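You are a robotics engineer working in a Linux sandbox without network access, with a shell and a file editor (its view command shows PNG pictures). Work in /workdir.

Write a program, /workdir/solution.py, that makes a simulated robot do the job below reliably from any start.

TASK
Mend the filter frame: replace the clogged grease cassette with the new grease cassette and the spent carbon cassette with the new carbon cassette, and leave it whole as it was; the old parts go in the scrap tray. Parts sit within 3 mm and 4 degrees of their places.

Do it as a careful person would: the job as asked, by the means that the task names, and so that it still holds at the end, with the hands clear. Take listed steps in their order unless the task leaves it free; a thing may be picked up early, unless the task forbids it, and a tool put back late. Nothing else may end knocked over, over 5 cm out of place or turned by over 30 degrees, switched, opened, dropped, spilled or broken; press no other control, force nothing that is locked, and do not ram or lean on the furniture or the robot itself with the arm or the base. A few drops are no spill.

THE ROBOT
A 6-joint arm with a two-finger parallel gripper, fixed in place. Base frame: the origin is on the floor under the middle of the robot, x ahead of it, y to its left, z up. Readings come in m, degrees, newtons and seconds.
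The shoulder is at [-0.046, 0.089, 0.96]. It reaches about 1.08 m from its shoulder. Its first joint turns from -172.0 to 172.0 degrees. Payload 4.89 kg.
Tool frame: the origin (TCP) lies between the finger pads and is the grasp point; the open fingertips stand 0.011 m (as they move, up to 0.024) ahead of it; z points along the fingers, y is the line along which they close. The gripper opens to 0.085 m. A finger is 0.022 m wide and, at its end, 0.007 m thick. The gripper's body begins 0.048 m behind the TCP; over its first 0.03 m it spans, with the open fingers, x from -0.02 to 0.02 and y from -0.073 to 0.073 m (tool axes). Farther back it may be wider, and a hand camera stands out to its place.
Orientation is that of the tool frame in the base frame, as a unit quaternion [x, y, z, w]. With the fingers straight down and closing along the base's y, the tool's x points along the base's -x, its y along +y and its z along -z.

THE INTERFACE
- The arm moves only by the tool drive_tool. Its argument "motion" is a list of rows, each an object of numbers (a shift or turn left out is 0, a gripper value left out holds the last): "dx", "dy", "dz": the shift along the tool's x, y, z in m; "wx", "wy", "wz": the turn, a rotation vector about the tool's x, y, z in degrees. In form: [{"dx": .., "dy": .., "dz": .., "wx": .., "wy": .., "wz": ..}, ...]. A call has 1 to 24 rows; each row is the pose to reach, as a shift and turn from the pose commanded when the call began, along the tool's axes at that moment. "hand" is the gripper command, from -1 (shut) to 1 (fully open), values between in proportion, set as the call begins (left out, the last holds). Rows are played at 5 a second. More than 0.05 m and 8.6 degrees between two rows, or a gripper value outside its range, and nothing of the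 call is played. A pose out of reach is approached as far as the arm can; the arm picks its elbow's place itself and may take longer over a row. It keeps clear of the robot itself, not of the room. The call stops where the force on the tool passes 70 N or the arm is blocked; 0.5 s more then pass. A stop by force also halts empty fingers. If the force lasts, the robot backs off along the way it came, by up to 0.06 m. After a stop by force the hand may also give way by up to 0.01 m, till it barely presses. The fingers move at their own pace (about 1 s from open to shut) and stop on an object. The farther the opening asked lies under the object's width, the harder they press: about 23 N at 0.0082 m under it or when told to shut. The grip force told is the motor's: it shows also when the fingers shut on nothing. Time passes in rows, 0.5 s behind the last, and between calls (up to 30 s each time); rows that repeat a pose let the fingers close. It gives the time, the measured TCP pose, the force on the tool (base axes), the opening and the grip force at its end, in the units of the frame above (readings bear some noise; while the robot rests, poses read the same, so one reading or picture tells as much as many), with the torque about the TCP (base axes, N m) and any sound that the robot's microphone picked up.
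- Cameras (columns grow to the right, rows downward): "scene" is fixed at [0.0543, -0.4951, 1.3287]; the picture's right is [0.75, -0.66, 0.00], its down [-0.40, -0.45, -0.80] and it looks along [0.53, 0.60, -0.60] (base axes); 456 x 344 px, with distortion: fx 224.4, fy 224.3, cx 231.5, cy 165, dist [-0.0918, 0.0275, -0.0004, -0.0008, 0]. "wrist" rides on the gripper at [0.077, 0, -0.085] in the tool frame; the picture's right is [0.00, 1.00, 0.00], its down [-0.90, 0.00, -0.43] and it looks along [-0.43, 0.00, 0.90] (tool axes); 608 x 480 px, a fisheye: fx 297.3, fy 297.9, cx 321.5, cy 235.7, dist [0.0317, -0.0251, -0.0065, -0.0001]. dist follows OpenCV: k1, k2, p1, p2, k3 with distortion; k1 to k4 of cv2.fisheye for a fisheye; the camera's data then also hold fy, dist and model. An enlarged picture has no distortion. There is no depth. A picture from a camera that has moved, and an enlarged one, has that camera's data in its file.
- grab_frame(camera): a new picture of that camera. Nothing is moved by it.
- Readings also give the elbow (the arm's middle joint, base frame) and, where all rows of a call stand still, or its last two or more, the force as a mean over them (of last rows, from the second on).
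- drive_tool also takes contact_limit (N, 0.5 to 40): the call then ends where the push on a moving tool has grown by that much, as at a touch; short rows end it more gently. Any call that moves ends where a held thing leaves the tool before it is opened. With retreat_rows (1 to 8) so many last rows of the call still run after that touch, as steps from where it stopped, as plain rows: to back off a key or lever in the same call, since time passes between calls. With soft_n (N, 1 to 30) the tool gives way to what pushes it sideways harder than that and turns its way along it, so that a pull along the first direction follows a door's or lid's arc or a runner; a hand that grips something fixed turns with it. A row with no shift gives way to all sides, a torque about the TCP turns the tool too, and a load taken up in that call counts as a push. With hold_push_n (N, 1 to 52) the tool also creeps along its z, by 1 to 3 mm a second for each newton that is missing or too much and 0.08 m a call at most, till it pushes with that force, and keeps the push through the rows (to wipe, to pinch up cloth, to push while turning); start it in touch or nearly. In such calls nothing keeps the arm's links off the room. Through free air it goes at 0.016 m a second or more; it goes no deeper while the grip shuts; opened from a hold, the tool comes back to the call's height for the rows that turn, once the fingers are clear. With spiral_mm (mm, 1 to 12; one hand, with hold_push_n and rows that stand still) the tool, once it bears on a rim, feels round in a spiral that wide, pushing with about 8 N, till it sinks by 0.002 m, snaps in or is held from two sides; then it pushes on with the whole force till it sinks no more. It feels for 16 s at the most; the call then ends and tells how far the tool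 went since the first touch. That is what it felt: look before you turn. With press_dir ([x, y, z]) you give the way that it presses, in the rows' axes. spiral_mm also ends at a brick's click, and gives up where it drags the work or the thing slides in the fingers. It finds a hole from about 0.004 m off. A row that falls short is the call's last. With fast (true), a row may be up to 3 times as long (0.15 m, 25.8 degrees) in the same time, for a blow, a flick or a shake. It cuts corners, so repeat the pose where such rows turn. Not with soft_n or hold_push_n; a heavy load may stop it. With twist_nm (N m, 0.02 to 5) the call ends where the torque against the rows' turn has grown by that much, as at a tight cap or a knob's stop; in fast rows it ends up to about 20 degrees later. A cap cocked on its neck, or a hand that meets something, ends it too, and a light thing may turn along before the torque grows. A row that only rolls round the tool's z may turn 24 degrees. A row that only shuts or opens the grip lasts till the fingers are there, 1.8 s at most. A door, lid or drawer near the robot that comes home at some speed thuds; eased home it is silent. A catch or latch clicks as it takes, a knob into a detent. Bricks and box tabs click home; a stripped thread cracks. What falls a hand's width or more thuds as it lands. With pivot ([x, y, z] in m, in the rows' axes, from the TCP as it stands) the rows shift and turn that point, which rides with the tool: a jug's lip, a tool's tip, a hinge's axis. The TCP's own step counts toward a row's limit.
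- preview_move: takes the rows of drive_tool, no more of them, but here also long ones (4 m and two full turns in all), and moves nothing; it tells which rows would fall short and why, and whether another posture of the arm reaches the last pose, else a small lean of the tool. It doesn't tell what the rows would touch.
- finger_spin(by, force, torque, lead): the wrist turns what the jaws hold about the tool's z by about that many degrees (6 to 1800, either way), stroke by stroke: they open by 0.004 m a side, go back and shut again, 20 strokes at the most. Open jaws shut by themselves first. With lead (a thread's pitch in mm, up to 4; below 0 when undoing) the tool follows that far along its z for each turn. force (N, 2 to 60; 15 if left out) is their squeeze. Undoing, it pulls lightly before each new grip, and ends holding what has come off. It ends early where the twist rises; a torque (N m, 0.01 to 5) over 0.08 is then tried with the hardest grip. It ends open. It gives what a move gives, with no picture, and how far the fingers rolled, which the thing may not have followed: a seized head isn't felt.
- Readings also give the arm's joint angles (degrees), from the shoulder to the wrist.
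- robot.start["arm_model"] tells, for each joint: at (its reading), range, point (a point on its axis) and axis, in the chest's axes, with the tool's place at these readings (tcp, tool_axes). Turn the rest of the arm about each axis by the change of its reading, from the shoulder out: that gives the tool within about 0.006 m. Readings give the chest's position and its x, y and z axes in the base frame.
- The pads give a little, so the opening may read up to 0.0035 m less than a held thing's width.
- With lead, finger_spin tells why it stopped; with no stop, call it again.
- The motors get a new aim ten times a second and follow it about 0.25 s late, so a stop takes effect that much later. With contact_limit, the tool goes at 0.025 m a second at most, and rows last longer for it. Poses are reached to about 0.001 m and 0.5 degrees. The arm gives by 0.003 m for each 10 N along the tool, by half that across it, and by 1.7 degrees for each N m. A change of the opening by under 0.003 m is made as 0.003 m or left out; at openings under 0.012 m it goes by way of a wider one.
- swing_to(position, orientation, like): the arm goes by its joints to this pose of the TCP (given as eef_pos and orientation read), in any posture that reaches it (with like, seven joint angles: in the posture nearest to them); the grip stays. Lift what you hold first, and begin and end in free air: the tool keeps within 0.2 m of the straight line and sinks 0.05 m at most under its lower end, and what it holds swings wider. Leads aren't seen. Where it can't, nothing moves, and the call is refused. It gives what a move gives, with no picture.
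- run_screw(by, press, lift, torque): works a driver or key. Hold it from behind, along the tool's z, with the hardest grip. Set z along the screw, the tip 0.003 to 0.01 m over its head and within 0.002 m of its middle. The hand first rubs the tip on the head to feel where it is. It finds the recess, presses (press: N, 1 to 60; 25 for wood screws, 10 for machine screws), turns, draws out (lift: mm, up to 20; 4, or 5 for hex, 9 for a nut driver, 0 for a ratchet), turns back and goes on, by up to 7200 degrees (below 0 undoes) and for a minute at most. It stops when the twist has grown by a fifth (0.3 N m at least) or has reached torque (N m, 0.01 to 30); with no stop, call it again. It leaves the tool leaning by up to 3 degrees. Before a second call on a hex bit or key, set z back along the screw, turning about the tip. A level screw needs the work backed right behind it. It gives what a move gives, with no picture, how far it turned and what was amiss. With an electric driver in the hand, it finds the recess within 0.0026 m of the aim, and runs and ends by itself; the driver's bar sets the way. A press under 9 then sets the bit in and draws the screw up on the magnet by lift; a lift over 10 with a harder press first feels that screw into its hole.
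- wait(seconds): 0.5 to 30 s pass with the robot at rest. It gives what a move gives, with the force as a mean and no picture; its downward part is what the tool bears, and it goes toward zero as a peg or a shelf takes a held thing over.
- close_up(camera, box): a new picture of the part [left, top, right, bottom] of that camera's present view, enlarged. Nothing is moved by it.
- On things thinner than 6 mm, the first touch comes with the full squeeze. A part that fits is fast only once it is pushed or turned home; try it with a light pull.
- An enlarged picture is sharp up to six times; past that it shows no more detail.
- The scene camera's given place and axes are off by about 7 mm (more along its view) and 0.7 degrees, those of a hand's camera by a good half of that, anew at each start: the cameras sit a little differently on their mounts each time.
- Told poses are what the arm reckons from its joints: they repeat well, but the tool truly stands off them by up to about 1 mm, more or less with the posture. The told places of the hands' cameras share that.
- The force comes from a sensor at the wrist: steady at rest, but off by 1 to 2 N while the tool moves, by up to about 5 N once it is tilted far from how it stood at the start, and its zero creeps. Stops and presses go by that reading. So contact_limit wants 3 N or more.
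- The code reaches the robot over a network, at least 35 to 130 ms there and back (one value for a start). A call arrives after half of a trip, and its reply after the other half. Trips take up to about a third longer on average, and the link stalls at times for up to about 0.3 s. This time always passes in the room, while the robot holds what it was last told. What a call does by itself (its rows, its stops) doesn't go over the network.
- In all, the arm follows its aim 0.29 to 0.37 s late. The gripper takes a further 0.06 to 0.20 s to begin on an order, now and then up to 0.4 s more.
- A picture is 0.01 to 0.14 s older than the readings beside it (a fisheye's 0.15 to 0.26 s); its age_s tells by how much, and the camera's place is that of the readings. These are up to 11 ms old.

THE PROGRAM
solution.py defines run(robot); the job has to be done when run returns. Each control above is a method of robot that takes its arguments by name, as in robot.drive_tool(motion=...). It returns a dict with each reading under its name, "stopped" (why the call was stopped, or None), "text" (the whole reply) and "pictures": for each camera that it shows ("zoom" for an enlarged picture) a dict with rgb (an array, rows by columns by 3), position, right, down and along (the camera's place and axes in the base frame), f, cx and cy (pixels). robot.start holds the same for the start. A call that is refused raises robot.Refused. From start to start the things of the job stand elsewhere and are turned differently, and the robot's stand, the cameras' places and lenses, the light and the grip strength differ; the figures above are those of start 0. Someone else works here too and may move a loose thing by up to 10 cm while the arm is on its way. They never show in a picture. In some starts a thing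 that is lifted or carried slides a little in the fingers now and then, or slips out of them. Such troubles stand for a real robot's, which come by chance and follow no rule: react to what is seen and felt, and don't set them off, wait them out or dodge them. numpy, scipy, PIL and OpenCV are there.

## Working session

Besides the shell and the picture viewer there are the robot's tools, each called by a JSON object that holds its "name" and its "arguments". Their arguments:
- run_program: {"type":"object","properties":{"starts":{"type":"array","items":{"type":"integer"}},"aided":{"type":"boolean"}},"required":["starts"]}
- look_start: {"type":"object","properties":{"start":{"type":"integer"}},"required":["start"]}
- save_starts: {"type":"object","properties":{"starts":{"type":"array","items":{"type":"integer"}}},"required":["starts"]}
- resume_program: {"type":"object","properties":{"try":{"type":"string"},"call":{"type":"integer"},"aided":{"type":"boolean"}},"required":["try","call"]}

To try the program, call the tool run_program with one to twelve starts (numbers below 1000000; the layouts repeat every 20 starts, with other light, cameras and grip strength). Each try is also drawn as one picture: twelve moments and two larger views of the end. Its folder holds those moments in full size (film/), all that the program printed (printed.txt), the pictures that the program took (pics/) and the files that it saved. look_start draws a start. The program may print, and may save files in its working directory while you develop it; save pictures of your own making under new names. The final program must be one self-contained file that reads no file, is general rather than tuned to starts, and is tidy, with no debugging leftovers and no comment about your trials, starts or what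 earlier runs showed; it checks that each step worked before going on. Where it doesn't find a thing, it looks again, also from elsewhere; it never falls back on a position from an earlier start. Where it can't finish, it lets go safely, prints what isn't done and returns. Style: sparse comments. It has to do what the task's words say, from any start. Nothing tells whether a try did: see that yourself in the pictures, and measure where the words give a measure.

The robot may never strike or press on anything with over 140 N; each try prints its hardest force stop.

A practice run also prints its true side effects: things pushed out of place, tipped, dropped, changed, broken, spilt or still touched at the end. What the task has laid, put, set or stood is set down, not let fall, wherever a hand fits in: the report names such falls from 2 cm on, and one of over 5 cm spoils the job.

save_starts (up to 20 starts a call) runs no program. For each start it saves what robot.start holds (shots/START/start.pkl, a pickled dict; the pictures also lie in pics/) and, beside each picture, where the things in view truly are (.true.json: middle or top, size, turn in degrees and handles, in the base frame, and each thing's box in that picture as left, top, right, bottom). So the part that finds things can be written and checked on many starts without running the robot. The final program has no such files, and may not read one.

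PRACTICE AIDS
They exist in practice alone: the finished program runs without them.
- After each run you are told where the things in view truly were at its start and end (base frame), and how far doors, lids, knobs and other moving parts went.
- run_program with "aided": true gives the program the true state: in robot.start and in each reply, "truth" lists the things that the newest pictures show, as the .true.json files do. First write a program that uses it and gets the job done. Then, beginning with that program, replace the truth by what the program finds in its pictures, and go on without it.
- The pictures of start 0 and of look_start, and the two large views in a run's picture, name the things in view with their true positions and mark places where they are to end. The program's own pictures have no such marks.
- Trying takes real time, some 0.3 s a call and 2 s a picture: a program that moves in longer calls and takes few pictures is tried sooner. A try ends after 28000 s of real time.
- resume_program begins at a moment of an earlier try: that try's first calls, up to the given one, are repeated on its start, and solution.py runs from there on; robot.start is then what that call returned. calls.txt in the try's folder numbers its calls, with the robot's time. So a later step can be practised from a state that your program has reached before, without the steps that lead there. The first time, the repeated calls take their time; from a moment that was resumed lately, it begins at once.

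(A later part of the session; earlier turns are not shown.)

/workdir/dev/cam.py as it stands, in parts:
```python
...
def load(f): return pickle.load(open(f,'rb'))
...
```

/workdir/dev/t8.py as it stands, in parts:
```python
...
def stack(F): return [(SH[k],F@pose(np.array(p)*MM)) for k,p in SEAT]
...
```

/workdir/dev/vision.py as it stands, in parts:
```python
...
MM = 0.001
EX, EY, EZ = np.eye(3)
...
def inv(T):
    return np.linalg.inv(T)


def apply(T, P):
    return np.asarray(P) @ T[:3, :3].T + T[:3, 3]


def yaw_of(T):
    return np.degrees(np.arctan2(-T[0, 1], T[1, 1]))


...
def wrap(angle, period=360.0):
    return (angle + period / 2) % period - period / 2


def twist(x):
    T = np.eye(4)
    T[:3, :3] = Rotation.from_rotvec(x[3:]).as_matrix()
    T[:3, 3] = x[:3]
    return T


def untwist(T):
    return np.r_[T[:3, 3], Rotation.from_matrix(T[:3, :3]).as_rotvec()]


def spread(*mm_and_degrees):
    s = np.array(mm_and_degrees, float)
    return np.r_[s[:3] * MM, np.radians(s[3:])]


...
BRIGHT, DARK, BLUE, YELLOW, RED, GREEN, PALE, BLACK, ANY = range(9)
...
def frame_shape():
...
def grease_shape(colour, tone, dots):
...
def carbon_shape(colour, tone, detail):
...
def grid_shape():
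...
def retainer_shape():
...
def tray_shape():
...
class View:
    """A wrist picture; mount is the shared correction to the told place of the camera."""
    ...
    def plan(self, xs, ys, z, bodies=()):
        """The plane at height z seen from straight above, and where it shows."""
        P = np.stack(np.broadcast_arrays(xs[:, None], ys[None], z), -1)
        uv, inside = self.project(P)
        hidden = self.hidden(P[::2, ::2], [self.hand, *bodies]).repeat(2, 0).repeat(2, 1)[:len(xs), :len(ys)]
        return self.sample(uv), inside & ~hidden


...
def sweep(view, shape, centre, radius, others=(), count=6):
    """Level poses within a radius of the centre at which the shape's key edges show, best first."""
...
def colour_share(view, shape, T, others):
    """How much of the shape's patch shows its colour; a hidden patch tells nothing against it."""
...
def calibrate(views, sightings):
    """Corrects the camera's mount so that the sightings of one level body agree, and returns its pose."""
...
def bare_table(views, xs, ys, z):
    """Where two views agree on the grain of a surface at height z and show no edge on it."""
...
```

```bash
cd /workdir; cat > dev/arm.py <<'E'


# ---------------------------------------------------------------- the arm

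SHUT, AJAR, OPEN = -1.0, -0.2, 1.0
PLAY = spread(0.55, 0.55, 0.55, 0.26, 0.26, 0.26)


class Unfinished(Exception):
    """The job can't go on."""


class Setback(Exception):
    """A step failed, and the part has to be fetched anew."""


def downward(p, yaw=0.0, lean=0.0):
    return pose(p, yaw, 180 + lean)


def raised(T, dz):
    return pose(dz * EZ) @ T


def line(A, B, step, pivot=np.zeros(3)):
    """Tool poses from A to B that take the pivot straight there and never wind the wrist past its back."""
    a, b = yaw_of(A), yaw_of(B)
    p, q = apply(A, pivot), apply(B, pivot)
    first, last = pose(yaw=-a) @ A, pose(yaw=-b) @ B
    tip = np.r_[0, 0, 0, untwist(last @ inv(first))[3:]]
    turn = np.hypot(b - a, np.degrees(np.linalg.norm(tip)))
    n = int(max((np.linalg.norm(q - p) + np.radians(turn) * max(0.05, np.linalg.norm(pivot))) / step, turn / 7.5)) + 1
    poses = []
    for s in np.arange(1, n + 1) / n:
        T = pose(yaw=a + s * (b - a)) @ twist(s * tip) @ first
        T[:3, 3] = p + s * (q - p) - T[:3, :3] @ pivot
        poses.append(T)
    return poses


class Arm:
    """Keeps the measured pose of the tool and the aim from which the next rows count."""

    def __init__(self, robot):
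        self.robot, self.mount, self.gripping = robot, np.eye(4), False
        self.note(robot.start)
        self.aim = self.pose

    def note(self, reply):
        self.pose = pose(reply['eef_pos'])
        self.pose[:3, :3] = Rotation.from_quat(reply['orientation']).as_matrix()
        self.width, self.force, self.stopped = reply['width'], np.array(reply['force']), reply['stopped']

    def rows(self, poses):
        steps = [untwist(inv(self.aim) @ T) / spread(1e3, 1e3, 1e3, 1, 1, 1) for T in poses]
        return [dict(zip(('dx', 'dy', 'dz', 'wx', 'wy', 'wz'), step.tolist())) for step in steps]

    def reaches(self, goal):
        poses = line(self.aim, goal, 1.0)[::-4][::-1]
        return 'fall short' not in self.robot.preview_move(motion=self.rows(poses))['text']

    def move(self, *goals, step=0.04, pivot=np.zeros(3), **options):
        """Goes from goal to goal, pausing at each. Returns False if a touch stopped it."""
        poses = []
        for A, B in zip((self.aim, *goals), goals):
            if not poses or not np.allclose(A, B):
                poses += line(A, B, step, pivot) + [B] * 2
        for chunk in np.array_split(poses, (len(poses) + 23) // 24):
            self.note(self.robot.drive_tool(motion=self.rows(chunk), **options))
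            self.aim = self.pose if self.stopped or np.linalg.norm(self.pose[:3, 3] - chunk[-1, :3, 3]) > 0.02 else chunk[-1]
            if self.gripping and (self.width < 0.005 or 'left the tool' in str(self.stopped)):
                raise Setback('slipped out of the fingers')
            if self.stopped:
                return False
        miss = untwist(inv(self.aim) @ self.pose)
        self.aim = self.aim @ twist(miss - miss.clip(-PLAY, PLAY))
        return True

    def grip(self, hand):
        self.gripping = False
        self.note(self.robot.drive_tool(motion=self.rows([self.aim]), hand=hand))
        self.gripping = hand == SHUT

    def look(self):
        return View(self.robot.grab_frame(camera='wrist')['pictures']['wrist'], self.pose, self.width, self.mount)
E
cat > dev/job.py <<'E'


# ---------------------------------------------------------------- what lies where

NEAR = spread(4, 4, 3, 0.5, 0.5, 1.5)
SEATED = spread(1.5, 1.5, 1.5, 0.4, 0.4, 0.5)
ASKEW = spread(5, 5, 6, 5, 5, 2.5)
IN_HAND = spread(3, 0.7, 5, 1, 4, 1)
CLEAR_FIT, FAINT_FIT = 0.43, 0.25


class Thing:
    """A modelled thing and where it is believed to be. It moves with its host: the frame, the tray or the arm."""

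    def __init__(self, name, shape, symmetric):
        self.name, self.shape, self.symmetric = name, shape, symmetric
        self.host = self.local = None

    @property
    def pose(self):
        return self.local if self.host is None else self.host.pose @ self.local

    def place(self, T, host=None):
        if self.symmetric and not isinstance(host, Arm) and abs(yaw_of(T)) > 90:
            T = T @ pose(yaw=180)
        self.host, self.local = host, T if host is None else inv(host.pose) @ T


class Part(Thing):
    """Seat in the frame and handle on the part are in mm; depth is how far walls or clips stand over the seat."""

    def __init__(self, name, shape, symmetric, seat, handle, turns, depth, lead=(0, 0)):
        super().__init__(name, shape, symmetric)
        self.seat, self.depth, self.lead = pose(np.array(seat) * MM), depth * MM, np.r_[lead, 0]
        self.grips = [pose(np.array(handle) * MM, turn) @ downward(np.array([lean / 4, 0, abs(lean) / 10]) * MM, 0, lean)
                      for lean in (0, 20, -20) for turn in turns]

    def way_in(self):
        """Poses in the frame that dip the leading corner in, ease it up to its walls and only then lower the rest."""
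        corner = self.shape.corners[0] * self.lead
        tipped = pose(corner, 0, 1.7 * self.lead[0], -1.7 * self.lead[1]) @ pose(-corner)
        inside, aside = max(self.depth - 3 * MM, 0.5 * MM) * EZ, 0.8 * MM * self.lead
        steps = [pose((self.depth + 4.5 * MM) * EZ - aside) @ tipped]
        if self.lead.any():
            steps += [pose(inside - aside) @ tipped, pose(inside + aside) @ tipped, pose(inside + aside), pose(inside)]
        return [self.seat @ T for T in steps]


def grease(name, *looks):
    return Part(name, grease_shape(*looks), False, (0, 0, 4), (-70, 0, 43), (-90, 90), 17, (-1, 1))


def carbon(name, *looks):
    return Part(name, carbon_shape(*looks), True, (10.5, 0, 9), (0, 0, 37), (0,), 11, (1, 1))


def grid(name, side):
    return Part(name, grid_shape(), True, (10.5, 65 * side, 17), (0, 0, 29), (0,), 3.5, (1, -side))


def retainer(name, side):
    return Part(name, retainer_shape(), True, (0, 65 * side, 21.5), (0, 0, 44.5), (-90, 90), 8)


class Bench:
    """The things of the job, kept up to date from pictures."""

    def __init__(self):
        self.frame = Thing('filter frame', frame_shape(), False)
        self.tray = Thing('scrap tray', tray_shape(), True)
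        self.old_grease = grease('clogged grease cassette', 'yellow', YELLOW, RED)
        self.new_grease = grease('new grease cassette', 'white', BRIGHT, DARK)
        self.old_carbon = carbon('spent carbon cassette', 'grey', ANY, 0.7)
        self.new_carbon = carbon('new carbon cassette', 'black', BLACK, 0.1)
        self.grids = [grid('right grid', -1), grid('left grid', 1)]
        self.retainers = [retainer('right retainer', -1), retainer('left retainer', 1)]
        for part in (self.old_grease, self.old_carbon, *self.grids, *self.retainers):
            part.host, part.local = self.frame, part.seat
        self.things = [self.frame, self.tray, self.old_grease, self.new_grease, self.old_carbon, self.new_carbon,
                       *self.grids, *self.retainers]
        self.top = 0.75
        self.table, self.table_top, self.clutter = None, None, np.zeros((0, 3))

    def known(self, but=None):
        return [t for t in self.things if t is not but and t.local is not None and (t.host is None or t.host.pose is not None)]

    def bodies(self, but=None):
        return [(t.shape, t.pose) for t in self.known(but)]

    def match(self, view, thing, T, sigma):
        """Fits the thing, with what it carries, near a pose. The quality is nil for a wrong colour or for its twin."""
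        others = [(t.shape, t.pose) for t in self.known(thing) if t.host is not thing]
        carried = [(t.shape, T @ t.local) for t in self.things if t.host is thing]
        T, quality = fit([view], thing.shape, T, others + carried, sigma)
        twin = any(np.array_equal(shape.corners, thing.shape.corners) and np.linalg.norm(U[:3, 3] - T[:3, 3]) < 0.03
                   for shape, U in others)
        return T, quality * (not twin and colour_share(view, thing.shape, T, others + carried) >= 0.7)

    def track(self, view, thing, sigmas, least):
        for sigma in sigmas:
            T, quality = self.match(view, thing, thing.pose, sigma)
            if quality >= least:
                thing.place(T, thing.host)
                return True
        return False

    def track_held(self, view, part):
        for sigma in (IN_HAND, 2.5 * IN_HAND):
            T, quality = fit([view], part.shape, part.pose, self.bodies(part), sigma, view.tool)
            if quality >= FAINT_FIT:
                part.place(T, part.host)
                return True
        return False

    def search(self, view, thing, centre, radius):
        """Seeks the thing round a point, lying flat or askew on the bench, the table beside it or other things."""
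        others = [(t.shape, t.pose) for t in self.known(thing) if t.host is not thing]
        heights = [self.top + dz * MM for dz in (0, -12, 10, 20, 30, 40, -24)]
        best, best_quality = None, 0.0
        for z in sorted(heights, key=lambda z: abs(z - centre[2])):
            for T in sweep(view, thing.shape, (*centre[:2], z), radius, others, count=4):
                for flip in (0,) if thing.symmetric else (0, 180):
                    for sigma in (NEAR, ASKEW) if isinstance(thing, Part) else (NEAR,):
                        U, quality = self.match(view, thing, T @ pose(yaw=flip), sigma)
                        if quality > best_quality + 0.03:
                            best, best_quality = U, quality
            if best_quality > CLEAR_FIT + 0.05:
                break
        if best_quality >= CLEAR_FIT:
            thing.place(best)
        return best_quality >= CLEAR_FIT

    def sight(self, view, thing):
        """Finds the thing where it should be or, if it was moved, within a hand's length of there."""
        seated = thing.host is self.frame and self.sight(view, self.frame)
        if thing is self.frame or seated:
            close = self.track(view, thing, [SEATED], FAINT_FIT + 0.05)
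        else:
            close = self.track(view, thing, [NEAR], CLEAR_FIT)
        return close or self.search(view, thing, thing.pose[:3, 3], 0.16)

    def map_table(self, views, centre):
        """Notes the bare part of the table round a point, and takes whatever interrupts it for tall."""
        xs, ys = (c + np.arange(-0.4, 0.4, CELL) for c in centre)
        maps = {z: bare_table(views, xs, ys, z) for z in self.top + np.array([-12, 0, -24]) * MM}
        self.table_top = max(maps, key=lambda z: maps[z].sum())
        bare = cv2.morphologyEx(maps[self.table_top].astype(np.uint8), cv2.MORPH_OPEN, np.ones((25, 25)))
        points = np.stack(np.broadcast_arrays(xs[:, None], ys[None], self.table_top), -1)
        self.table = points, bare
        if bare.any():
            hull = cv2.fillConvexPoly(np.zeros_like(bare), cv2.convexHull(cv2.findNonZero(bare)), 1)
            self.clutter = points[cv2.erode(hull, np.ones((21, 21))) > bare][::7] + 0.1 * EZ

    def free_spot(self, part, near):
        """The pose on bare table nearest to a point that leaves room round the part, or None."""
        points, free = self.table[0], self.table[1].copy()
        for other in self.known(part):
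            free[covered(points, other.pose, other.shape.corners[0])] = 0
        size = 2 * ((part.shape.corners[0, :2] + 0.028) / CELL).astype(int) + 1
        spots = points[cv2.erode(free, np.ones(size), borderValue=0) > 0]
        spots = spots[np.hypot(spots[:, 0], spots[:, 1]) > 0.45]
        return pose(spots[np.linalg.norm(spots - near, axis=1).argmin()]) if len(spots) else None

    def gap(self, part):
        """How far the part's worst corner is from where the seat wants it: across, and in height."""
        T = inv(self.frame.pose @ part.seat) @ part.pose
        if part.symmetric and abs(yaw_of(T)) > 90:
            T = T @ pose(yaw=180)
        off = apply(T, part.shape.corners) - part.shape.corners
        return np.abs(off[:, :2]).max(), off[:, 2].max()

    def in_seat(self, part):
        across, above = self.gap(part)
        return across < 4 * MM and above < min(3 * MM, 0.55 * part.depth)

    def in_tray(self, part):
        corners = apply(inv(self.tray.pose) @ part.pose, part.shape.corners)
        return (np.abs(corners[:, :2]) < self.tray.shape.corners[0, :2] + 2 * MM).all() and corners[:, 2].max() < 0.036


CELL = 3 * MM


def covered(points, T, half):
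    """Which points lie over or under the rectangle about the pose."""
    local = apply(inv(pose(T[:3, 3], yaw_of(T))), points)
    return (np.abs(local[..., 0]) < half[0]) & (np.abs(local[..., 1]) < half[1])


# ---------------------------------------------------------------- the job

class Job:
    def __init__(self, robot):
        self.arm, self.bench = Arm(robot), Bench()
        self.frame, self.tray = self.bench.frame, self.bench.tray
        self.held = None

    def travel(self, goal, **options):
        """Goes to the goal, or as far above it as it takes to pass over everything known."""
        start = self.arm.aim
        if self.held:
            local, corners = self.held.local, self.held.shape.corners
            half = corners[0, :2] + 0.008
        else:
            local, corners, half = pose(0.03 * EZ), np.zeros((1, 3)), (0.1, 0.08)
        pivot = local[:3, 3]
        solid = np.vstack([self.bench.clutter] + [apply(T, shape.points) for shape, T in self.bench.bodies(self.held)])
        height = 0.0
        for T in [start] + line(start, goal, 0.015, pivot):
            hang = apply(T, pivot)[2] - apply(T @ local, corners)[:, 2].min()
            height = max(height, solid[covered(solid, T @ local, half), 2].max(initial=self.bench.top + 0.028) + 0.022 + hang)
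        ends = [raised(T, max(0.0, height - apply(T, pivot)[2])) for T in (start, goal)]
        if not self.arm.move(*ends, pivot=pivot, **options):
            raise Setback('met something on the way')

    def carry(self, goal):
        self.travel(goal @ inv(self.held.local))

    def look(self):
        view = self.arm.look()
        if self.held and not self.bench.track_held(view, self.held):
            raise Setback("isn't seen in the fingers")
        return view

    def hunt(self, things, places):
        """Looks at the places from one outlook after another until all the things are found."""
        for back, aside, up, yaw in ((0.14, 0, 0.45, 0), (0.1, -0.1, 0.27, 40), (0.1, 0.1, 0.27, -40), (0.2, 0, 0.3, 0)):
            for x, y in places:
                eye = np.array([x - back, y + aside])
                eye *= np.clip(np.linalg.norm(eye), 0.45, 0.78) / np.linalg.norm(eye)
                self.travel(downward((*eye, self.bench.top + up), yaw), hand=SHUT if self.held else OPEN)
                view = self.look()
                things = [t for t in things if not self.bench.search(view, t, (x, y, self.bench.top), 0.45)]
                if not things:
                    return view
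        raise Unfinished("can't find the " + ' or the '.join(t.name for t in things))

    def approach(self, thing, viewpoint, **options):
        """Goes to a viewpoint that depends on where the thing is, until the picture from there agrees."""
        goal = viewpoint()
        for _ in range(5):
            self.travel(goal, **options)
            if not self.bench.sight(self.look(), thing):
                self.hunt([thing], [thing.pose[:2, 3]])
            last, goal = goal, viewpoint()
            if (np.abs(untwist(inv(last) @ goal)) < spread(12, 12, 12, 5, 5, 5)).all() and \
                    np.linalg.norm(self.arm.pose[:2, 3] - last[:2, 3]) < 0.01:
                return
        raise Unfinished(f"can't get a steady view of the {thing.name}")

    def survey(self):
        bench, frame = self.bench, self.frame
        loose = [self.tray, bench.new_grease, bench.new_carbon]
        wide = self.hunt([frame, *loose], [(0.7, 0.25), (0.7, -0.15), (0.6, 0.6)])
        views = []
        for yaw, lean, back, up in ((0, 20, 0.01, 0.14), (80, 0, 0.03, 0.14), (0, -20, 0.08, 0.13), (-80, 0, 0.03, 0.14)):
            level = pose(frame.pose[:3, 3], yaw_of(frame.pose) + yaw)
            self.travel(level @ downward((-back, 0, up), 0, lean), hand=OPEN)
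            views.append(self.look())
            if not bench.track(views[-1], frame, [spread(5, 5, 7, 0.6, 0.6, 1)], CLEAR_FIT):
                raise Setback('is no longer where it was seen')
        for sigma in (spread(4, 4, 6, 0.6, 0.6, 1), spread(1, 1, 1, 0.3, 0.3, 0.3)):
            frame.place(calibrate(views, [bench.match(view, frame, frame.pose, sigma)[0] for view in views]))
        bench.top = frame.pose[2, 3]
        for thing in loose:
            thing.place(pose((*thing.pose[:2, 3], bench.top), yaw_of(thing.pose)))
            bench.track(wide, thing, [spread(6, 6, 0.5, 0.1, 0.1, 1)], FAINT_FIT)

    def find_parking(self):
        """Maps the table beyond the bench's end, on the side away from the tray."""
        y = self.frame.pose[1, 3] + 0.62 * np.sign(self.frame.pose[1, 3] - self.tray.pose[1, 3])
        for xs, up in (((0.45, 0.55), 0.4), ((0.55, 0.63), 0.3)):
            views = []
            for x in xs:
                self.travel(downward((x, y, self.bench.top + up)), hand=OPEN)
                views.append(self.look())
            self.bench.map_table(views, (0.6, y))
            if self.bench.table[1].sum() * CELL ** 2 > 0.13:
                return
        raise Unfinished("can't find room to lay the grids and retainers")

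    def best_grip(self, part, goal):
        """The straightest grip that the arm can reach both where the part lies and where it is to go."""
        for grip in part.grips:
            tools = [raised(T @ grip, 0.085) for T in (part.pose, goal)]
            if all(abs(yaw_of(T)) < 110 and self.arm.reaches(T) for T in tools):
                return grip
        raise Unfinished(f'the {part.name} is out of reach')

    def fetch(self, part, goal):
        arm = self.arm
        grip = None

        def hover():
            nonlocal grip
            grip = self.best_grip(part, goal)
            return raised(part.pose @ grip, 0.085)

        self.approach(part, hover, hand=AJAR)
        grasp = part.pose @ grip
        if not (arm.move(raised(grasp, 0.045)) and arm.move(grasp, step=0.006, contact_limit=6)):
            raise Setback('was touched before the fingers were round its handle')
        arm.grip(SHUT)
        if not 0.007 < arm.width < 0.016:
            raise Setback("wasn't caught by its handle")
        self.held = part
        part.place(part.pose, arm)
        arm.move(raised(arm.aim, 0.03), step=0.005)

    def release(self, host=None):
        arm, part = self.arm, self.held
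        for _ in range(6):
            if arm.force[2] < 5:
                break
            arm.move(raised(arm.aim, 0.2 * MM * arm.force[2]))
        part.place(part.pose, host)
        self.held = None
        arm.grip(AJAR)
        arm.move(raised(arm.aim, 0.03), raised(arm.aim, 0.085), step=0.015)

    def lower(self, goal):
        """Lowers the held part until it rests. Returns whether that is at the goal."""
        tool = goal @ inv(self.held.local)
        if self.arm.move(raised(tool, 0.018), step=0.008, contact_limit=5):
            self.arm.move(raised(tool, -0.02), step=0.003, contact_limit=4)
        return bool(self.arm.stopped) and self.held.pose[2, 3] < goal[2, 3] + 0.014

    def corner(self, part, far):
        """Where the way between the seat and a far place bends: beside the frame, and still over the bench."""
        v = np.clip(apply(inv(self.frame.pose), far[:3, 3])[1], -0.5, 0.5)
        seat = self.frame.pose @ part.seat
        return pose((seat[0, 3], self.frame.pose[1, 3] + v, seat[2, 3]), yaw_of(seat))

    def park(self, part):
        near = self.corner(part, pose(self.bench.table[0].mean((0, 1))))
        spot = self.bench.free_spot(part, near[:3, 3])
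        if spot is None:
            raise Unfinished(f'there is no room to lay the {part.name}')
        self.fetch(part, spot)
        self.carry(near)
        self.carry(spot)
        self.look()
        if not self.lower(spot):
            self.bench.table[1][covered(self.bench.table[0], spot, part.shape.corners[0] / 2)] = 0
            raise Setback("didn't come to rest on the table")
        self.release()

    def scrap(self, part, x):
        def slot():
            side = np.sign(self.frame.pose[1, 3] - self.tray.pose[1, 3])
            return self.tray.pose @ pose((x * MM, 8 * MM * side, 4 * MM))

        self.fetch(part, slot())
        self.approach(self.tray, lambda: slot() @ inv(part.local))
        self.lower(slot())
        self.release(self.tray)
        self.approach(part, lambda: self.arm.aim)
        if not self.bench.in_tray(part):
            raise Setback("doesn't lie in the tray")

    def mount(self, part):
        arm, frame, way = self.arm, self.frame, part.way_in()

        def tool(T):
            return frame.pose @ T @ inv(part.local)

        self.fetch(part, frame.pose @ part.seat)
        self.carry(self.corner(part, part.pose))
        for push in (26, 30, 34, 38):
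            self.approach(frame, lambda: tool(way[0]))
            if arm.move(tool(way[0]), step=0.006, contact_limit=5):
                self.bench.sight(self.look(), frame)
                if arm.move(*map(tool, way), step=0.002, contact_limit=8):
                    limit = 8 if part.lead.any() else push
                    arm.move(tool(raised(part.seat, -(3 + 0.4 * limit) * MM)), step=0.002, contact_limit=limit)
                self.bench.sight(self.look(), frame)
                if self.bench.in_seat(part):
                    break
            arm.move(raised(arm.aim, 0.025), step=0.005)
        else:
            raise Setback("won't go into its seat")
        self.release(frame)
        self.approach(part, lambda: self.arm.aim)
        if not self.bench.in_seat(part):
            raise Setback("doesn't sit in its seat")

    def let_go(self):
        """Sets down whatever is still in the fingers, and lifts the open hand clear."""
        arm = self.arm
        arm.gripping = False
        if self.held and arm.width > 0.005:
            arm.move(raised(arm.aim, self.bench.top - 0.02 - self.held.pose[2, 3]), step=0.004, contact_limit=4)
        if self.held:
            T = self.held.pose
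            self.held.place(pose((*T[:2, 3], self.bench.top), yaw_of(T)))
            self.held = None
        arm.grip(AJAR)
        arm.move(raised(arm.aim, max(0.0, self.bench.top + 0.15 - arm.aim[2, 3])), step=0.015)

    def persist(self, name, step, *args):
        for _ in range(6):
            try:
                return step(*args)
            except Setback as setback:
                trouble = f'the {name} {setback}'
                print(trouble)
                self.let_go()
        raise Unfinished(trouble)

    def steps(self):
        bench = self.bench
        return ([('find the', self.frame, self.survey), ('find room beside the', self.frame, self.find_parking)] +
                [('take off the', part, self.park, part) for part in bench.retainers + bench.grids] +
                [('scrap the', bench.old_carbon, self.scrap, bench.old_carbon, -104),
                 ('scrap the', bench.old_grease, self.scrap, bench.old_grease, 59)] +
                [('fit the', part, self.mount, part)
                 for part in [bench.new_grease, bench.new_carbon] + bench.grids[::-1] + bench.retainers[::-1]])


def run(robot):
    job = Job(robot)
    steps = job.steps()
    try:
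        while steps:
            job.persist(steps[0][1].name, *steps[0][2:])
            steps.pop(0)
        print('The filter frame is mended.')
    except (Unfinished, robot.Refused) as reason:
        print(f'Stopped: {reason}. Not done: ' + ', '.join(f'{verb} {thing.name}' for verb, thing, *_ in steps))
    job.let_go()
E
cat > dev/spy.py <<'E'


# ================= development only
import pickle as _pickle, time as _time, traceback as _tb
_log = None
_st = dict(n=0, pic=0, truth=None, job=None, t=0, depth=0)
def _f(T):
    if T is None: return 'None'
    e = Rotation.from_matrix(T[:3, :3]).as_euler('ZYX', degrees=True)
    return '[%.1f %.1f %.1f y%.2f p%.2f r%.2f]' % (*(T[:3, 3] * 1000), *e)
def _L(*a):
    print('  ' * _st['depth'] + ' '.join(str(x) for x in a), file=_log, flush=True)
class _Spy:
    def __init__(s, r): s.r = r; s.start = r.start; s.Refused = r.Refused
    def __getattr__(s, k):
        def call(**kw):
            _st['n'] += 1
            rep = getattr(s.r, k)(**kw)
            if k == 'drive_tool':
                _st['t'] = rep['t']
                _L('#%d drive' % _st['n'], len(kw['motion']), {a: b for a, b in kw.items() if a != 'motion'} or '', 't', rep['t'], rep['eef_pos'], 'F', rep['force'], 'T', rep['wrist_torque'], 'w', rep['width'], rep['gripper_force'], rep.get('heard', ''), (rep['stopped'] or '')[:150])
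            if k == 'grab_frame':
                _st['truth'] = rep.get('truth')
            if k == 'preview_move' and 'short' in rep['text']: _L('preview', rep['text'][:160])
            return rep
        return call
_look = Arm.look
def _look2(s):
    v = _look(s); _st['pic'] += 1
    job = _st['job']
    _pickle.dump(dict(pic=v.pic, p=v.tool[:3, 3], R=v.tool[:3, :3], w=s.width, truth=_st['truth'], mount=s.mount.copy(), top=job.bench.top,
                      things={t.name: (t.pose, getattr(t.host, 'name', 'arm' if t.host else None)) for t in job.bench.known()}), open('v%03d.pkl' % _st['pic'], 'wb'))
    _L('#%d picture v%03d' % (_st['n'], _st['pic']), _f(v.tool))
    return v
Arm.look = _look2
def _true(thing):
    key = {'grid': 'backing grid', 'retainer': 'wire retainer'}.get(thing.name.split()[-1], thing.name)
    c = [t for t in _st['truth'] or [] if t['name'] == key]
    if not c or thing.local is None: return ''
    t = min(c, key=lambda t: np.linalg.norm(np.array(t['centre'][:2]) - thing.pose[:2, 3]))
    return 'TRUE %s y%s tilt %s z%s' % (t['centre'][:2], wrap(t['yaw'] + 90), t['tilt'], t['foot_top_z'][0])
_fit = fit
def fit(views, shape, T, others, sigma, anchor=None):
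    U, q = _fit(views, shape, T, others, sigma, anchor)
    _st['q'] = q
    if not _st.get('quiet'): _L('fit', shape.colour, 'q %.2f' % q, 'd', (untwist(inv(T) @ U) / spread(1, 1, 1, 1, 1, 1)).round(1), _f(U))
    return U, q
_match = Bench.match
def _match2(s, view, thing, T, sigma):
    U, q = _match(s, view, thing, T, sigma)
    if _st.get('quiet'):
        if _st['q'] > 0.33: _L('cand', 'q %.2f/%.2f' % (q, _st['q']), _f(U))
    elif q != _st['q']: _L('REJECTED colour/twin')
    return U, q
Bench.match = _match2
def _wrap(cls, name):
    f = getattr(cls, name)
    def g(s, *a, **k):
        things = [x for x in a if isinstance(x, Thing)]
        brief = name in ('track', 'track_held', 'gap')
        if not brief: _L('>', name, *[t.name for t in things])
        t0 = _time.process_time(); _st['depth'] += not brief
        if name == 'search': _st['quiet'] = True
        try:
            r = f(s, *a, **k)
        except Exception as e:
            _L('!!', type(e).__name__, e); raise
        finally:
            _st['depth'] -= not brief
            if name == 'search': _st['quiet'] = False
        if name == 'gap': _L('GAP', things[0].name, (np.array(r) * 1000).round(1), _f(inv(s.frame.pose @ things[0].seat) @ things[0].pose))
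        if name in ('track', 'track_held', 'search'): _L(name, things[0].name, r, _f(things[0].pose) if things[0].local is not None else '', _true(things[0]), '%.1fs' % (_time.process_time() - t0))
        return r
    setattr(cls, name, g)
for _n in ('track', 'track_held', 'search', 'gap'): _wrap(Bench, _n)
for _n in ('hunt', 'survey', 'find_parking', 'fetch', 'release', 'park', 'scrap', 'mount', 'let_go', 'inspect'):
    if hasattr(Job, _n): _wrap(Job, _n)
_init = Job.__init__
def _init2(s, robot):
    _st['job'] = s; _init(s, robot)
Job.__init__ = _init2
_run = run
def run(robot):
    global _log
    _log = open('log.txt', 'w'); t0 = _time.time()
    try:
        _run(_Spy(robot))
    except Exception:
        _L(_tb.format_exc()); raise
    _L('END real %.0f s cpu %.0f s' % (_time.time() - t0, _time.process_time()))
E
cat > dev/build.sh <<'E'
#!/bin/bash
cd /workdir/dev
cat vision.py arm.py job.py > prog.py
if [ "$1" = final ]; then cp prog.py ../solution.py; else cat prog.py spy.py $@ > ../solution.py; fi
python3 -c "import ast;ast.parse(open('/workdir/solution.py').read())"
E
chmod +x dev/build.sh; dev/build.sh
cat > dev/t9.py <<'E'
import sys; sys.path.insert(0,'/workdir/dev')
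import pickle,time
from prog import *
import tools
def lv(f,m):
    d=pickle.load(open(f,'rb')); T=np.eye(4); T[:3,:3]=d['R']; T[:3,3]=d['p']
    v=View(d['pic'],T,d.get('w',0.085),m); v.truth=d.get('truth'); return v
ims=[]
for s in range(12):
    m,F=pickle.load(open(f'/tmp/cal{s}.pkl','rb'))
    b=Bench(); b.frame.place(F); b.top=F[2,3]
    vs=[lv(f'/workdir/runs/007_start{s}/{n}.pkl',m) for n in('s2','s3')]
    y=F[1,3]-0.62
    t=time.time(); b.map_table(vs,(0.6,y))
    P,bare=b.table
    im=vs[0].plan(P[:,0,0],P[0,:,1],b.table_top)[0][:,:,::-1].clip(0,255).copy()
    im[bare>0]*=[0.7,1,0.7]
    px=lambda Q:np.round((Q[:,:2]-P[0,0,:2])/CELL).astype(np.int32)[:,::-1]
    for u in px(b.clutter): im[u[1],u[0]]=(0,0,255)
    for p in b.retainers+b.grids:
        T=b.free_spot(p,np.array([F[0,3],F[1,3]-0.5,0.74]))
        if T is None: print('none',p.name); continue
        p.place(T); cv2.polylines(im,[px(apply(T,p.shape.corners))],True,(255,0,0),1)
    print(s,round(b.table_top,4),'area %.3f'%(bare.sum()*CELL**2),[p.pose[:2,3].round(2).tolist() for p in b.retainers+b.grids],'%.1f'%(time.time()-t))
    ims.append(im)
cv2.imwrite('/tmp/a.png',cv2.resize(np.vstack([np.hstack(ims[i:i+4]) for i in (0,4,8)]),None,fx=1.4,fy=1.4))
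E
python3 dev/t9.py
```

```text
0 0.7398 area 0.247 [[0.79, -0.37], [0.57, -0.37], [0.52, -0.49], [0.52, -0.63]] 0.2
1 0.7402 area 0.225 [[0.67, -0.27], [0.44, -0.61], [0.86, -0.28], [0.49, -0.3]] 0.2
none right grid
none left grid
2 0.7409 area 0.248 [[0.58, -0.32], [0.79, -0.32], [0.59, 0.2], [0.6, 0.32]] 0.2
3 0.7416 area 0.222 [[0.7, -0.37], [0.49, -0.38], [0.52, -0.5], [0.52, -0.64]] 0.2
none left grid
4 0.7407 area 0.204 [[0.63, -0.27], [0.85, -0.27], [0.46, -0.51], [0.63, 0.36]] 0.2
none left retainer
5 0.7528 area 0.204 [[0.69, -0.22], [0.69, 0.41], [0.5, -0.24], [0.88, -0.24]] 0.2
6 0.7413 area 0.190 [[0.79, -0.32], [0.58, -0.34], [0.57, -0.46], [0.57, -0.6]] 0.2
7 0.7525 area 0.240 [[0.65, -0.38], [0.86, -0.38], [0.52, -0.5], [0.51, -0.64]] 0.2
8 0.7409 area 0.252 [[0.79, -0.22], [0.58, -0.22], [0.51, -0.34], [0.51, -0.48]] 0.2
9 0.7418 area 0.218 [[0.8, -0.37], [0.59, -0.39], [0.57, -0.51], [0.57, -0.65]] 0.2
none right grid
none left grid
10 0.7414 area 0.202 [[0.61, -0.32], [0.82, -0.32], [0.62, 0.19], [0.61, 0.32]] 0.2
11 0.7411 area 0.207 [[0.65, -0.37], [0.87, -0.37], [0.46, -0.41], [0.46, -0.55]] 0.2[ WARN:0@3.302] global loadsave.cpp:1063 imwrite_ Unsupported depth image for selected encoder is fallbacked to CV_8U.
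```

View /tmp/a.png

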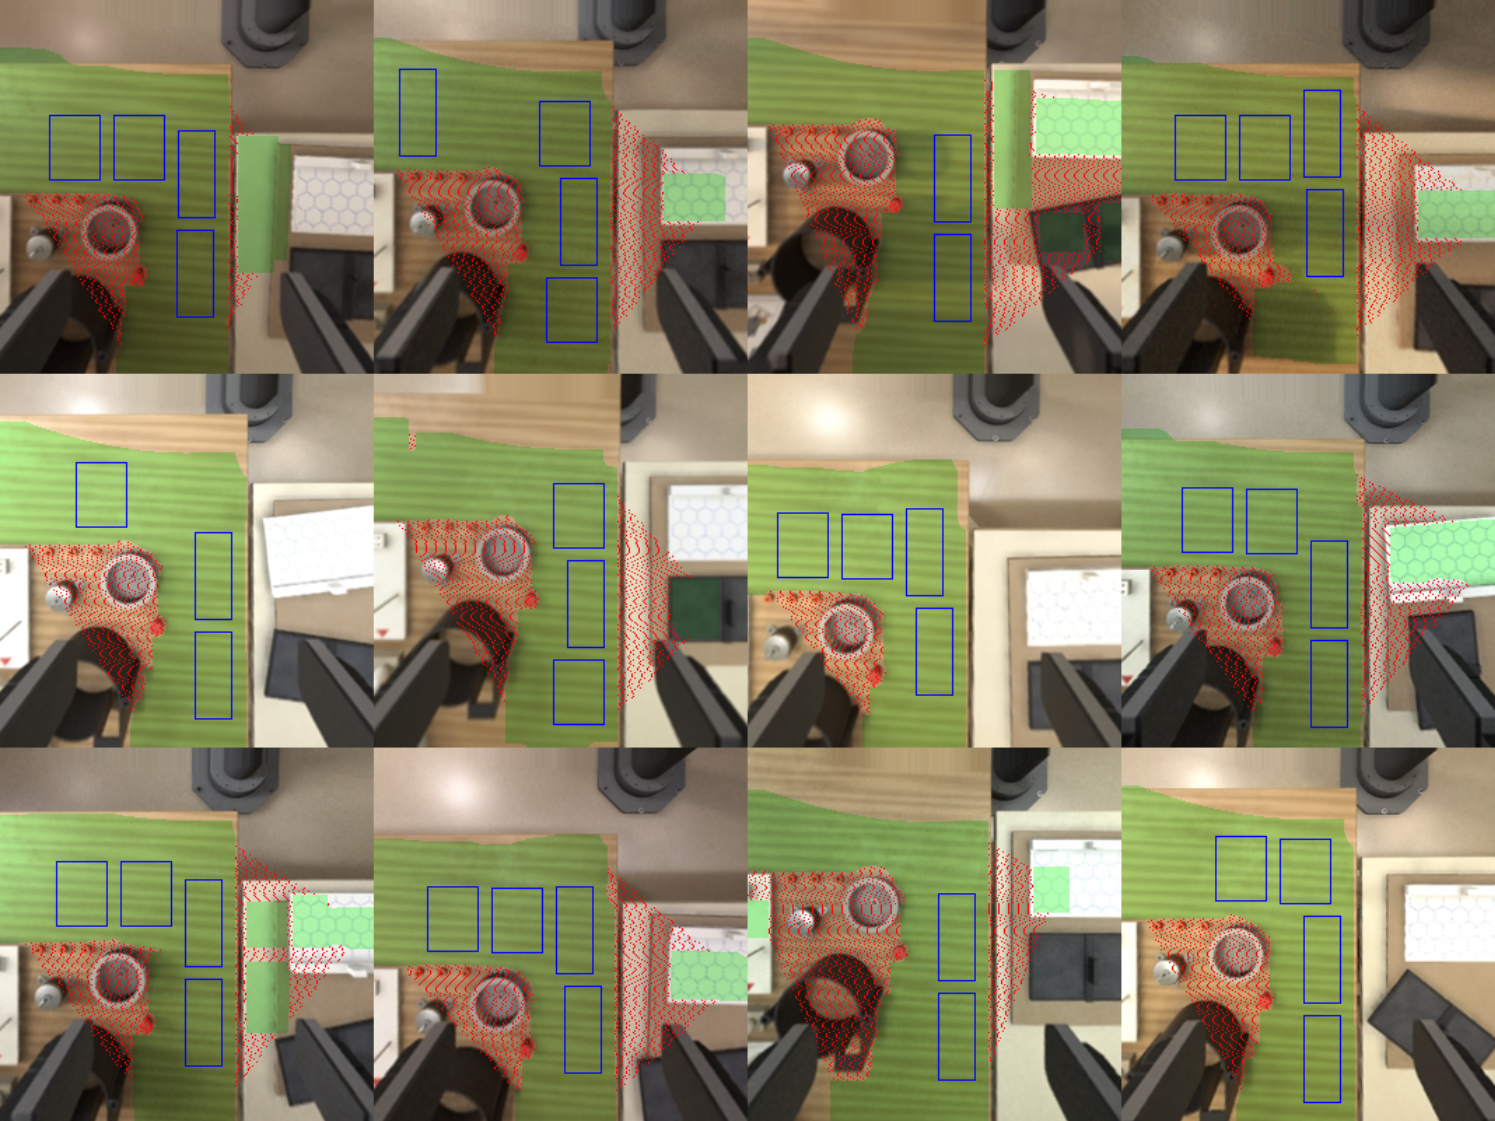

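```bash
cd /workdir; python3 - <<'E'
s=open('dev/job.py').read()
a=s.index("    def map_table"); b=s.index("    def gap")
s=s[:a]+'''    def map_table(self, views, centre):
        """Notes the largest bare stretch of table round a point, and takes whatever juts into it for tall."""
        xs, ys = (c + np.arange(-0.4, 0.4, CELL) for c in centre)
        z = self.top - BOARD
        bare = cv2.morphologyEx(bare_table(views, xs, ys, z).astype(np.uint8), cv2.MORPH_OPEN, np.ones((25, 25)))
        labels = cv2.connectedComponents(bare)[1]
        self.free = bare * (labels == np.bincount(labels.ravel(), bare.ravel()).argmax())
        self.table = np.stack(np.broadcast_arrays(xs[:, None], ys[None], z), -1)
        if self.free.any():
            hull = cv2.fillConvexPoly(np.zeros_like(bare), cv2.convexHull(cv2.findNonZero(self.free)), 1)
            self.clutter = self.table[cv2.erode(hull, np.ones((21, 21))) > self.free][::7] + 0.1 * EZ

    def free_spot(self, part, near):
        """The pose on bare table nearest to a point that leaves room round the part, or None."""
        free = self.free.copy()
        for other in self.known(part):
            free[covered(self.table, other.pose, other.shape.corners[0])] = 0
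        size = 2 * ((part.shape.corners[0, :2] + 0.022) / CELL).astype(int) + 1
        spots = self.table[cv2.erode(free, np.ones(size), borderValue=0) > 0]
        spots = spots[np.abs(np.hypot(spots[:, 0], spots[:, 1]) - 0.65) < 0.25]
        return pose(spots[np.linalg.norm(spots - near, axis=1).argmin()]) if len(spots) else None

'''+s[b:]
s=s.replace("        self.table, self.table_top, self.clutter = None, None, np.zeros((0, 3))","        self.table, self.free, self.clutter = None, None, np.zeros((0, 3))")
s=s.replace("CELL = 3 * MM\n\n\n","").replace("CLEAR_FIT, FAINT_FIT = 0.43, 0.25\n","CLEAR_FIT, FAINT_FIT = 0.43, 0.25\nCELL, BOARD = 3 * MM, 12 * MM\n")
s=s.replace("self.bench.table[1]","self.bench.free").replace("self.bench.table[0]","self.bench.table")
s=s.replace("downward((x, y, self.bench.top + up))","downward((x, y, self.bench.top + up), 0, 8)").replace("(((0.45, 0.55), 0.4), ((0.55, 0.63), 0.3))","(((0.42, 0.52), 0.4), ((0.5, 0.58), 0.3))").replace("map_table(views, (0.6, y))","map_table(views, (0.58, y))")
open('dev/job.py','w').write(s)
s=open('dev/t9.py').read()
s=s.replace("P,bare=b.table","P,bare=b.table,b.free; b.table_top=P[0,0,2]")
open('dev/t9.py','w').write(s)
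E
dev/build.sh; python3 dev/t9.py 2>/dev/null
```

```text
0 0.7398 area 0.216 [[0.77, -0.36], [0.57, -0.36], [0.52, -0.48], [0.52, -0.61]] 0.1
1 0.7402 area 0.211 [[0.67, -0.26], [0.47, -0.28], [0.46, -0.4], [0.46, -0.53]] 0.1
none right grid
none left grid
2 0.7409 area 0.189 [[0.58, -0.31], [0.79, -0.31], [0.59, 0.2], [0.6, 0.32]] 0.1
3 0.7416 area 0.205 [[0.71, -0.37], [0.5, -0.37], [0.52, -0.49], [0.52, -0.62]] 0.1
4 0.7407 area 0.204 [[0.63, -0.27], [0.84, -0.27], [0.46, -0.38], [0.46, -0.52]] 0.1
none left grid
5 0.7408 area 0.201 [[0.69, -0.21], [0.49, -0.23], [0.42, -0.54], [0.7, 0.41]] 0.1
6 0.7413 area 0.190 [[0.79, -0.31], [0.59, -0.34], [0.58, -0.45], [0.57, -0.58]] 0.1
7 0.7405 area 0.219 [[0.65, -0.37], [0.51, -0.47], [0.52, -0.59], [0.52, -0.72]] 0.1
8 0.7409 area 0.212 [[0.79, -0.21], [0.58, -0.21], [0.52, -0.33], [0.52, -0.46]] 0.1
9 0.7418 area 0.201 [[0.8, -0.37], [0.6, -0.38], [0.58, -0.5], [0.57, -0.63]] 0.1
none right grid
none left grid
10 0.7414 area 0.191 [[0.61, -0.32], [0.81, -0.32], [0.62, 0.19], [0.61, 0.32]] 0.1
none left grid
11 0.7411 area 0.207 [[0.65, -0.37], [0.45, -0.64], [0.47, -0.4], [0.67, 0.28]] 0.1
```

{"name": "run_program", "arguments": {"starts": [17,8], "aided": true}}

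```text
start 17: the program ran to its end; ended at 265 s after 109 calls; force stops 0; side effects: fp carbon old on the floor; picture: runs/011_start17/film.png
truly, at the start (base frame, m): filter frame middle [0.624, 0.247, 0.792], turned -90.0 degrees; new grease cassette middle [0.587, -0.066, 0.771], turned -90.0 degrees; new carbon cassette middle [0.823, -0.121, 0.767], turned 8.0 degrees; backing grid middle [0.618, 0.312, 0.779], turned -90.0 degrees; backing grid middle [0.618, 0.182, 0.779], turned -90.0 degrees; wire retainer middle [0.608, 0.312, 0.795], turned -90.0 degrees; wire retainer middle [0.608, 0.182, 0.795], turned -90.0 degrees; clogged grease cassette middle [0.608, 0.247, 0.775], turned -90.0 degrees; spent carbon cassette middle [0.618, 0.247, 0.776], turned -90.0 degrees; scrap top [0.692, 0.544, 0.756], turned -90.0 degrees; brown work board middle [0.692, 0.239, 0.746], turned -90.0 degrees
truly, at the end (base frame, m): filter frame middle [0.623, 0.247, 0.792], turned -90.0 degrees; new grease cassette middle [0.587, -0.066, 0.771], turned -90.0 degrees; new carbon cassette middle [0.823, -0.121, 0.767], turned 8.0 degrees; backing grid middle [0.472, -0.524, 0.75], turned -90.0 degrees; backing grid middle [0.424, -0.393, 0.75], turned -90.0 degrees; wire retainer middle [0.811, -0.365, 0.761], turned -90.0 degrees; wire retainer middle [0.607, -0.365, 0.761], turned -90.0 degrees; clogged grease cassette middle [0.608, 0.247, 0.775], turned -90.0 degrees; spent carbon cassette middle [0.139, 0.782, 0.016], turned -120.0 degrees; scrap top [0.692, 0.544, 0.756], turned -90.0 degrees; scrap tray middle [0.692, 0.544, 0.772], turned -90.0 degrees; brown work board middle [0.692, 0.239, 0.746], turned -90.0 degrees
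Stopped: can't find the scrap tray. Not done: scrap the spent carbon cassette, scrap the clogged grease cassette, fit the new grease cassette, fit the new carbon cassette, fit the left grid, fit the right grid, fit the left retainer, fit the right retainer

start 8: the program ran to its end; ended at 270 s after 104 calls; force stops 0; side effects: fu hub nut tipped; fu scroll was pushed out of place; fu hub nut was pushed out of place; fu wheel was pushed out of place; picture: runs/011_start8/film.png
truly, at the start (base frame, m): filter frame middle [0.803, 0.366, 0.792], turned -81.0 degrees; new grease cassette middle [0.589, 0.079, 0.771], turned 90.0 degrees; new carbon cassette middle [0.857, 0.058, 0.767], turned -78.0 degrees; backing grid middle [0.788, 0.43, 0.779], turned -81.0 degrees; backing grid middle [0.807, 0.301, 0.779], turned -81.0 degrees; wire retainer middle [0.778, 0.428, 0.795], turned -81.0 degrees; wire retainer middle [0.797, 0.3, 0.795], turned -81.0 degrees; clogged grease cassette middle [0.788, 0.364, 0.775], turned -81.0 degrees; spent carbon cassette middle [0.798, 0.365, 0.776], turned -81.0 degrees; scrap top [0.728, 0.695, 0.756], turned -90.0 degrees
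truly, at the end (base frame, m): filter frame middle [0.758, -0.232, 0.781], turned -110.0 degrees; new grease cassette middle [0.589, 0.079, 0.771], turned 90.0 degrees; new carbon cassette middle [0.922, -0.319, 0.757], turned -89.0 degrees; backing grid middle [0.507, -0.413, 0.75], turned -90.0 degrees; backing grid middle [0.728, -0.291, 0.77], turned -110.0 degrees; wire retainer middle [0.513, -0.296, 0.761], turned -90.0 degrees; wire retainer middle [0.803, -0.408, 0.761], turned -99.0 degrees; clogged grease cassette middle [0.742, -0.227, 0.765], turned -110.0 degrees; spent carbon cassette middle [0.751, -0.231, 0.766], turned -110.0 degrees; scrap top [0.728, 0.695, 0.756], turned -90.0 degrees; brown work board middle [0.729, 0.39, 0.746], turned -90.0 degrees; scrap tray middle [0.728, 0.695, 0.772], turned -90.0 degrees
the left retainer didn't come to rest on the table
Stopped: can't find the left grid. Not done: take off the left grid, scrap the spent carbon cassette, scrap the clogged grease cassette, fit the new grease cassette, fit the new carbon cassette, fit the left grid, fit the right grid, fit the left retainer, fit the right retainer
```

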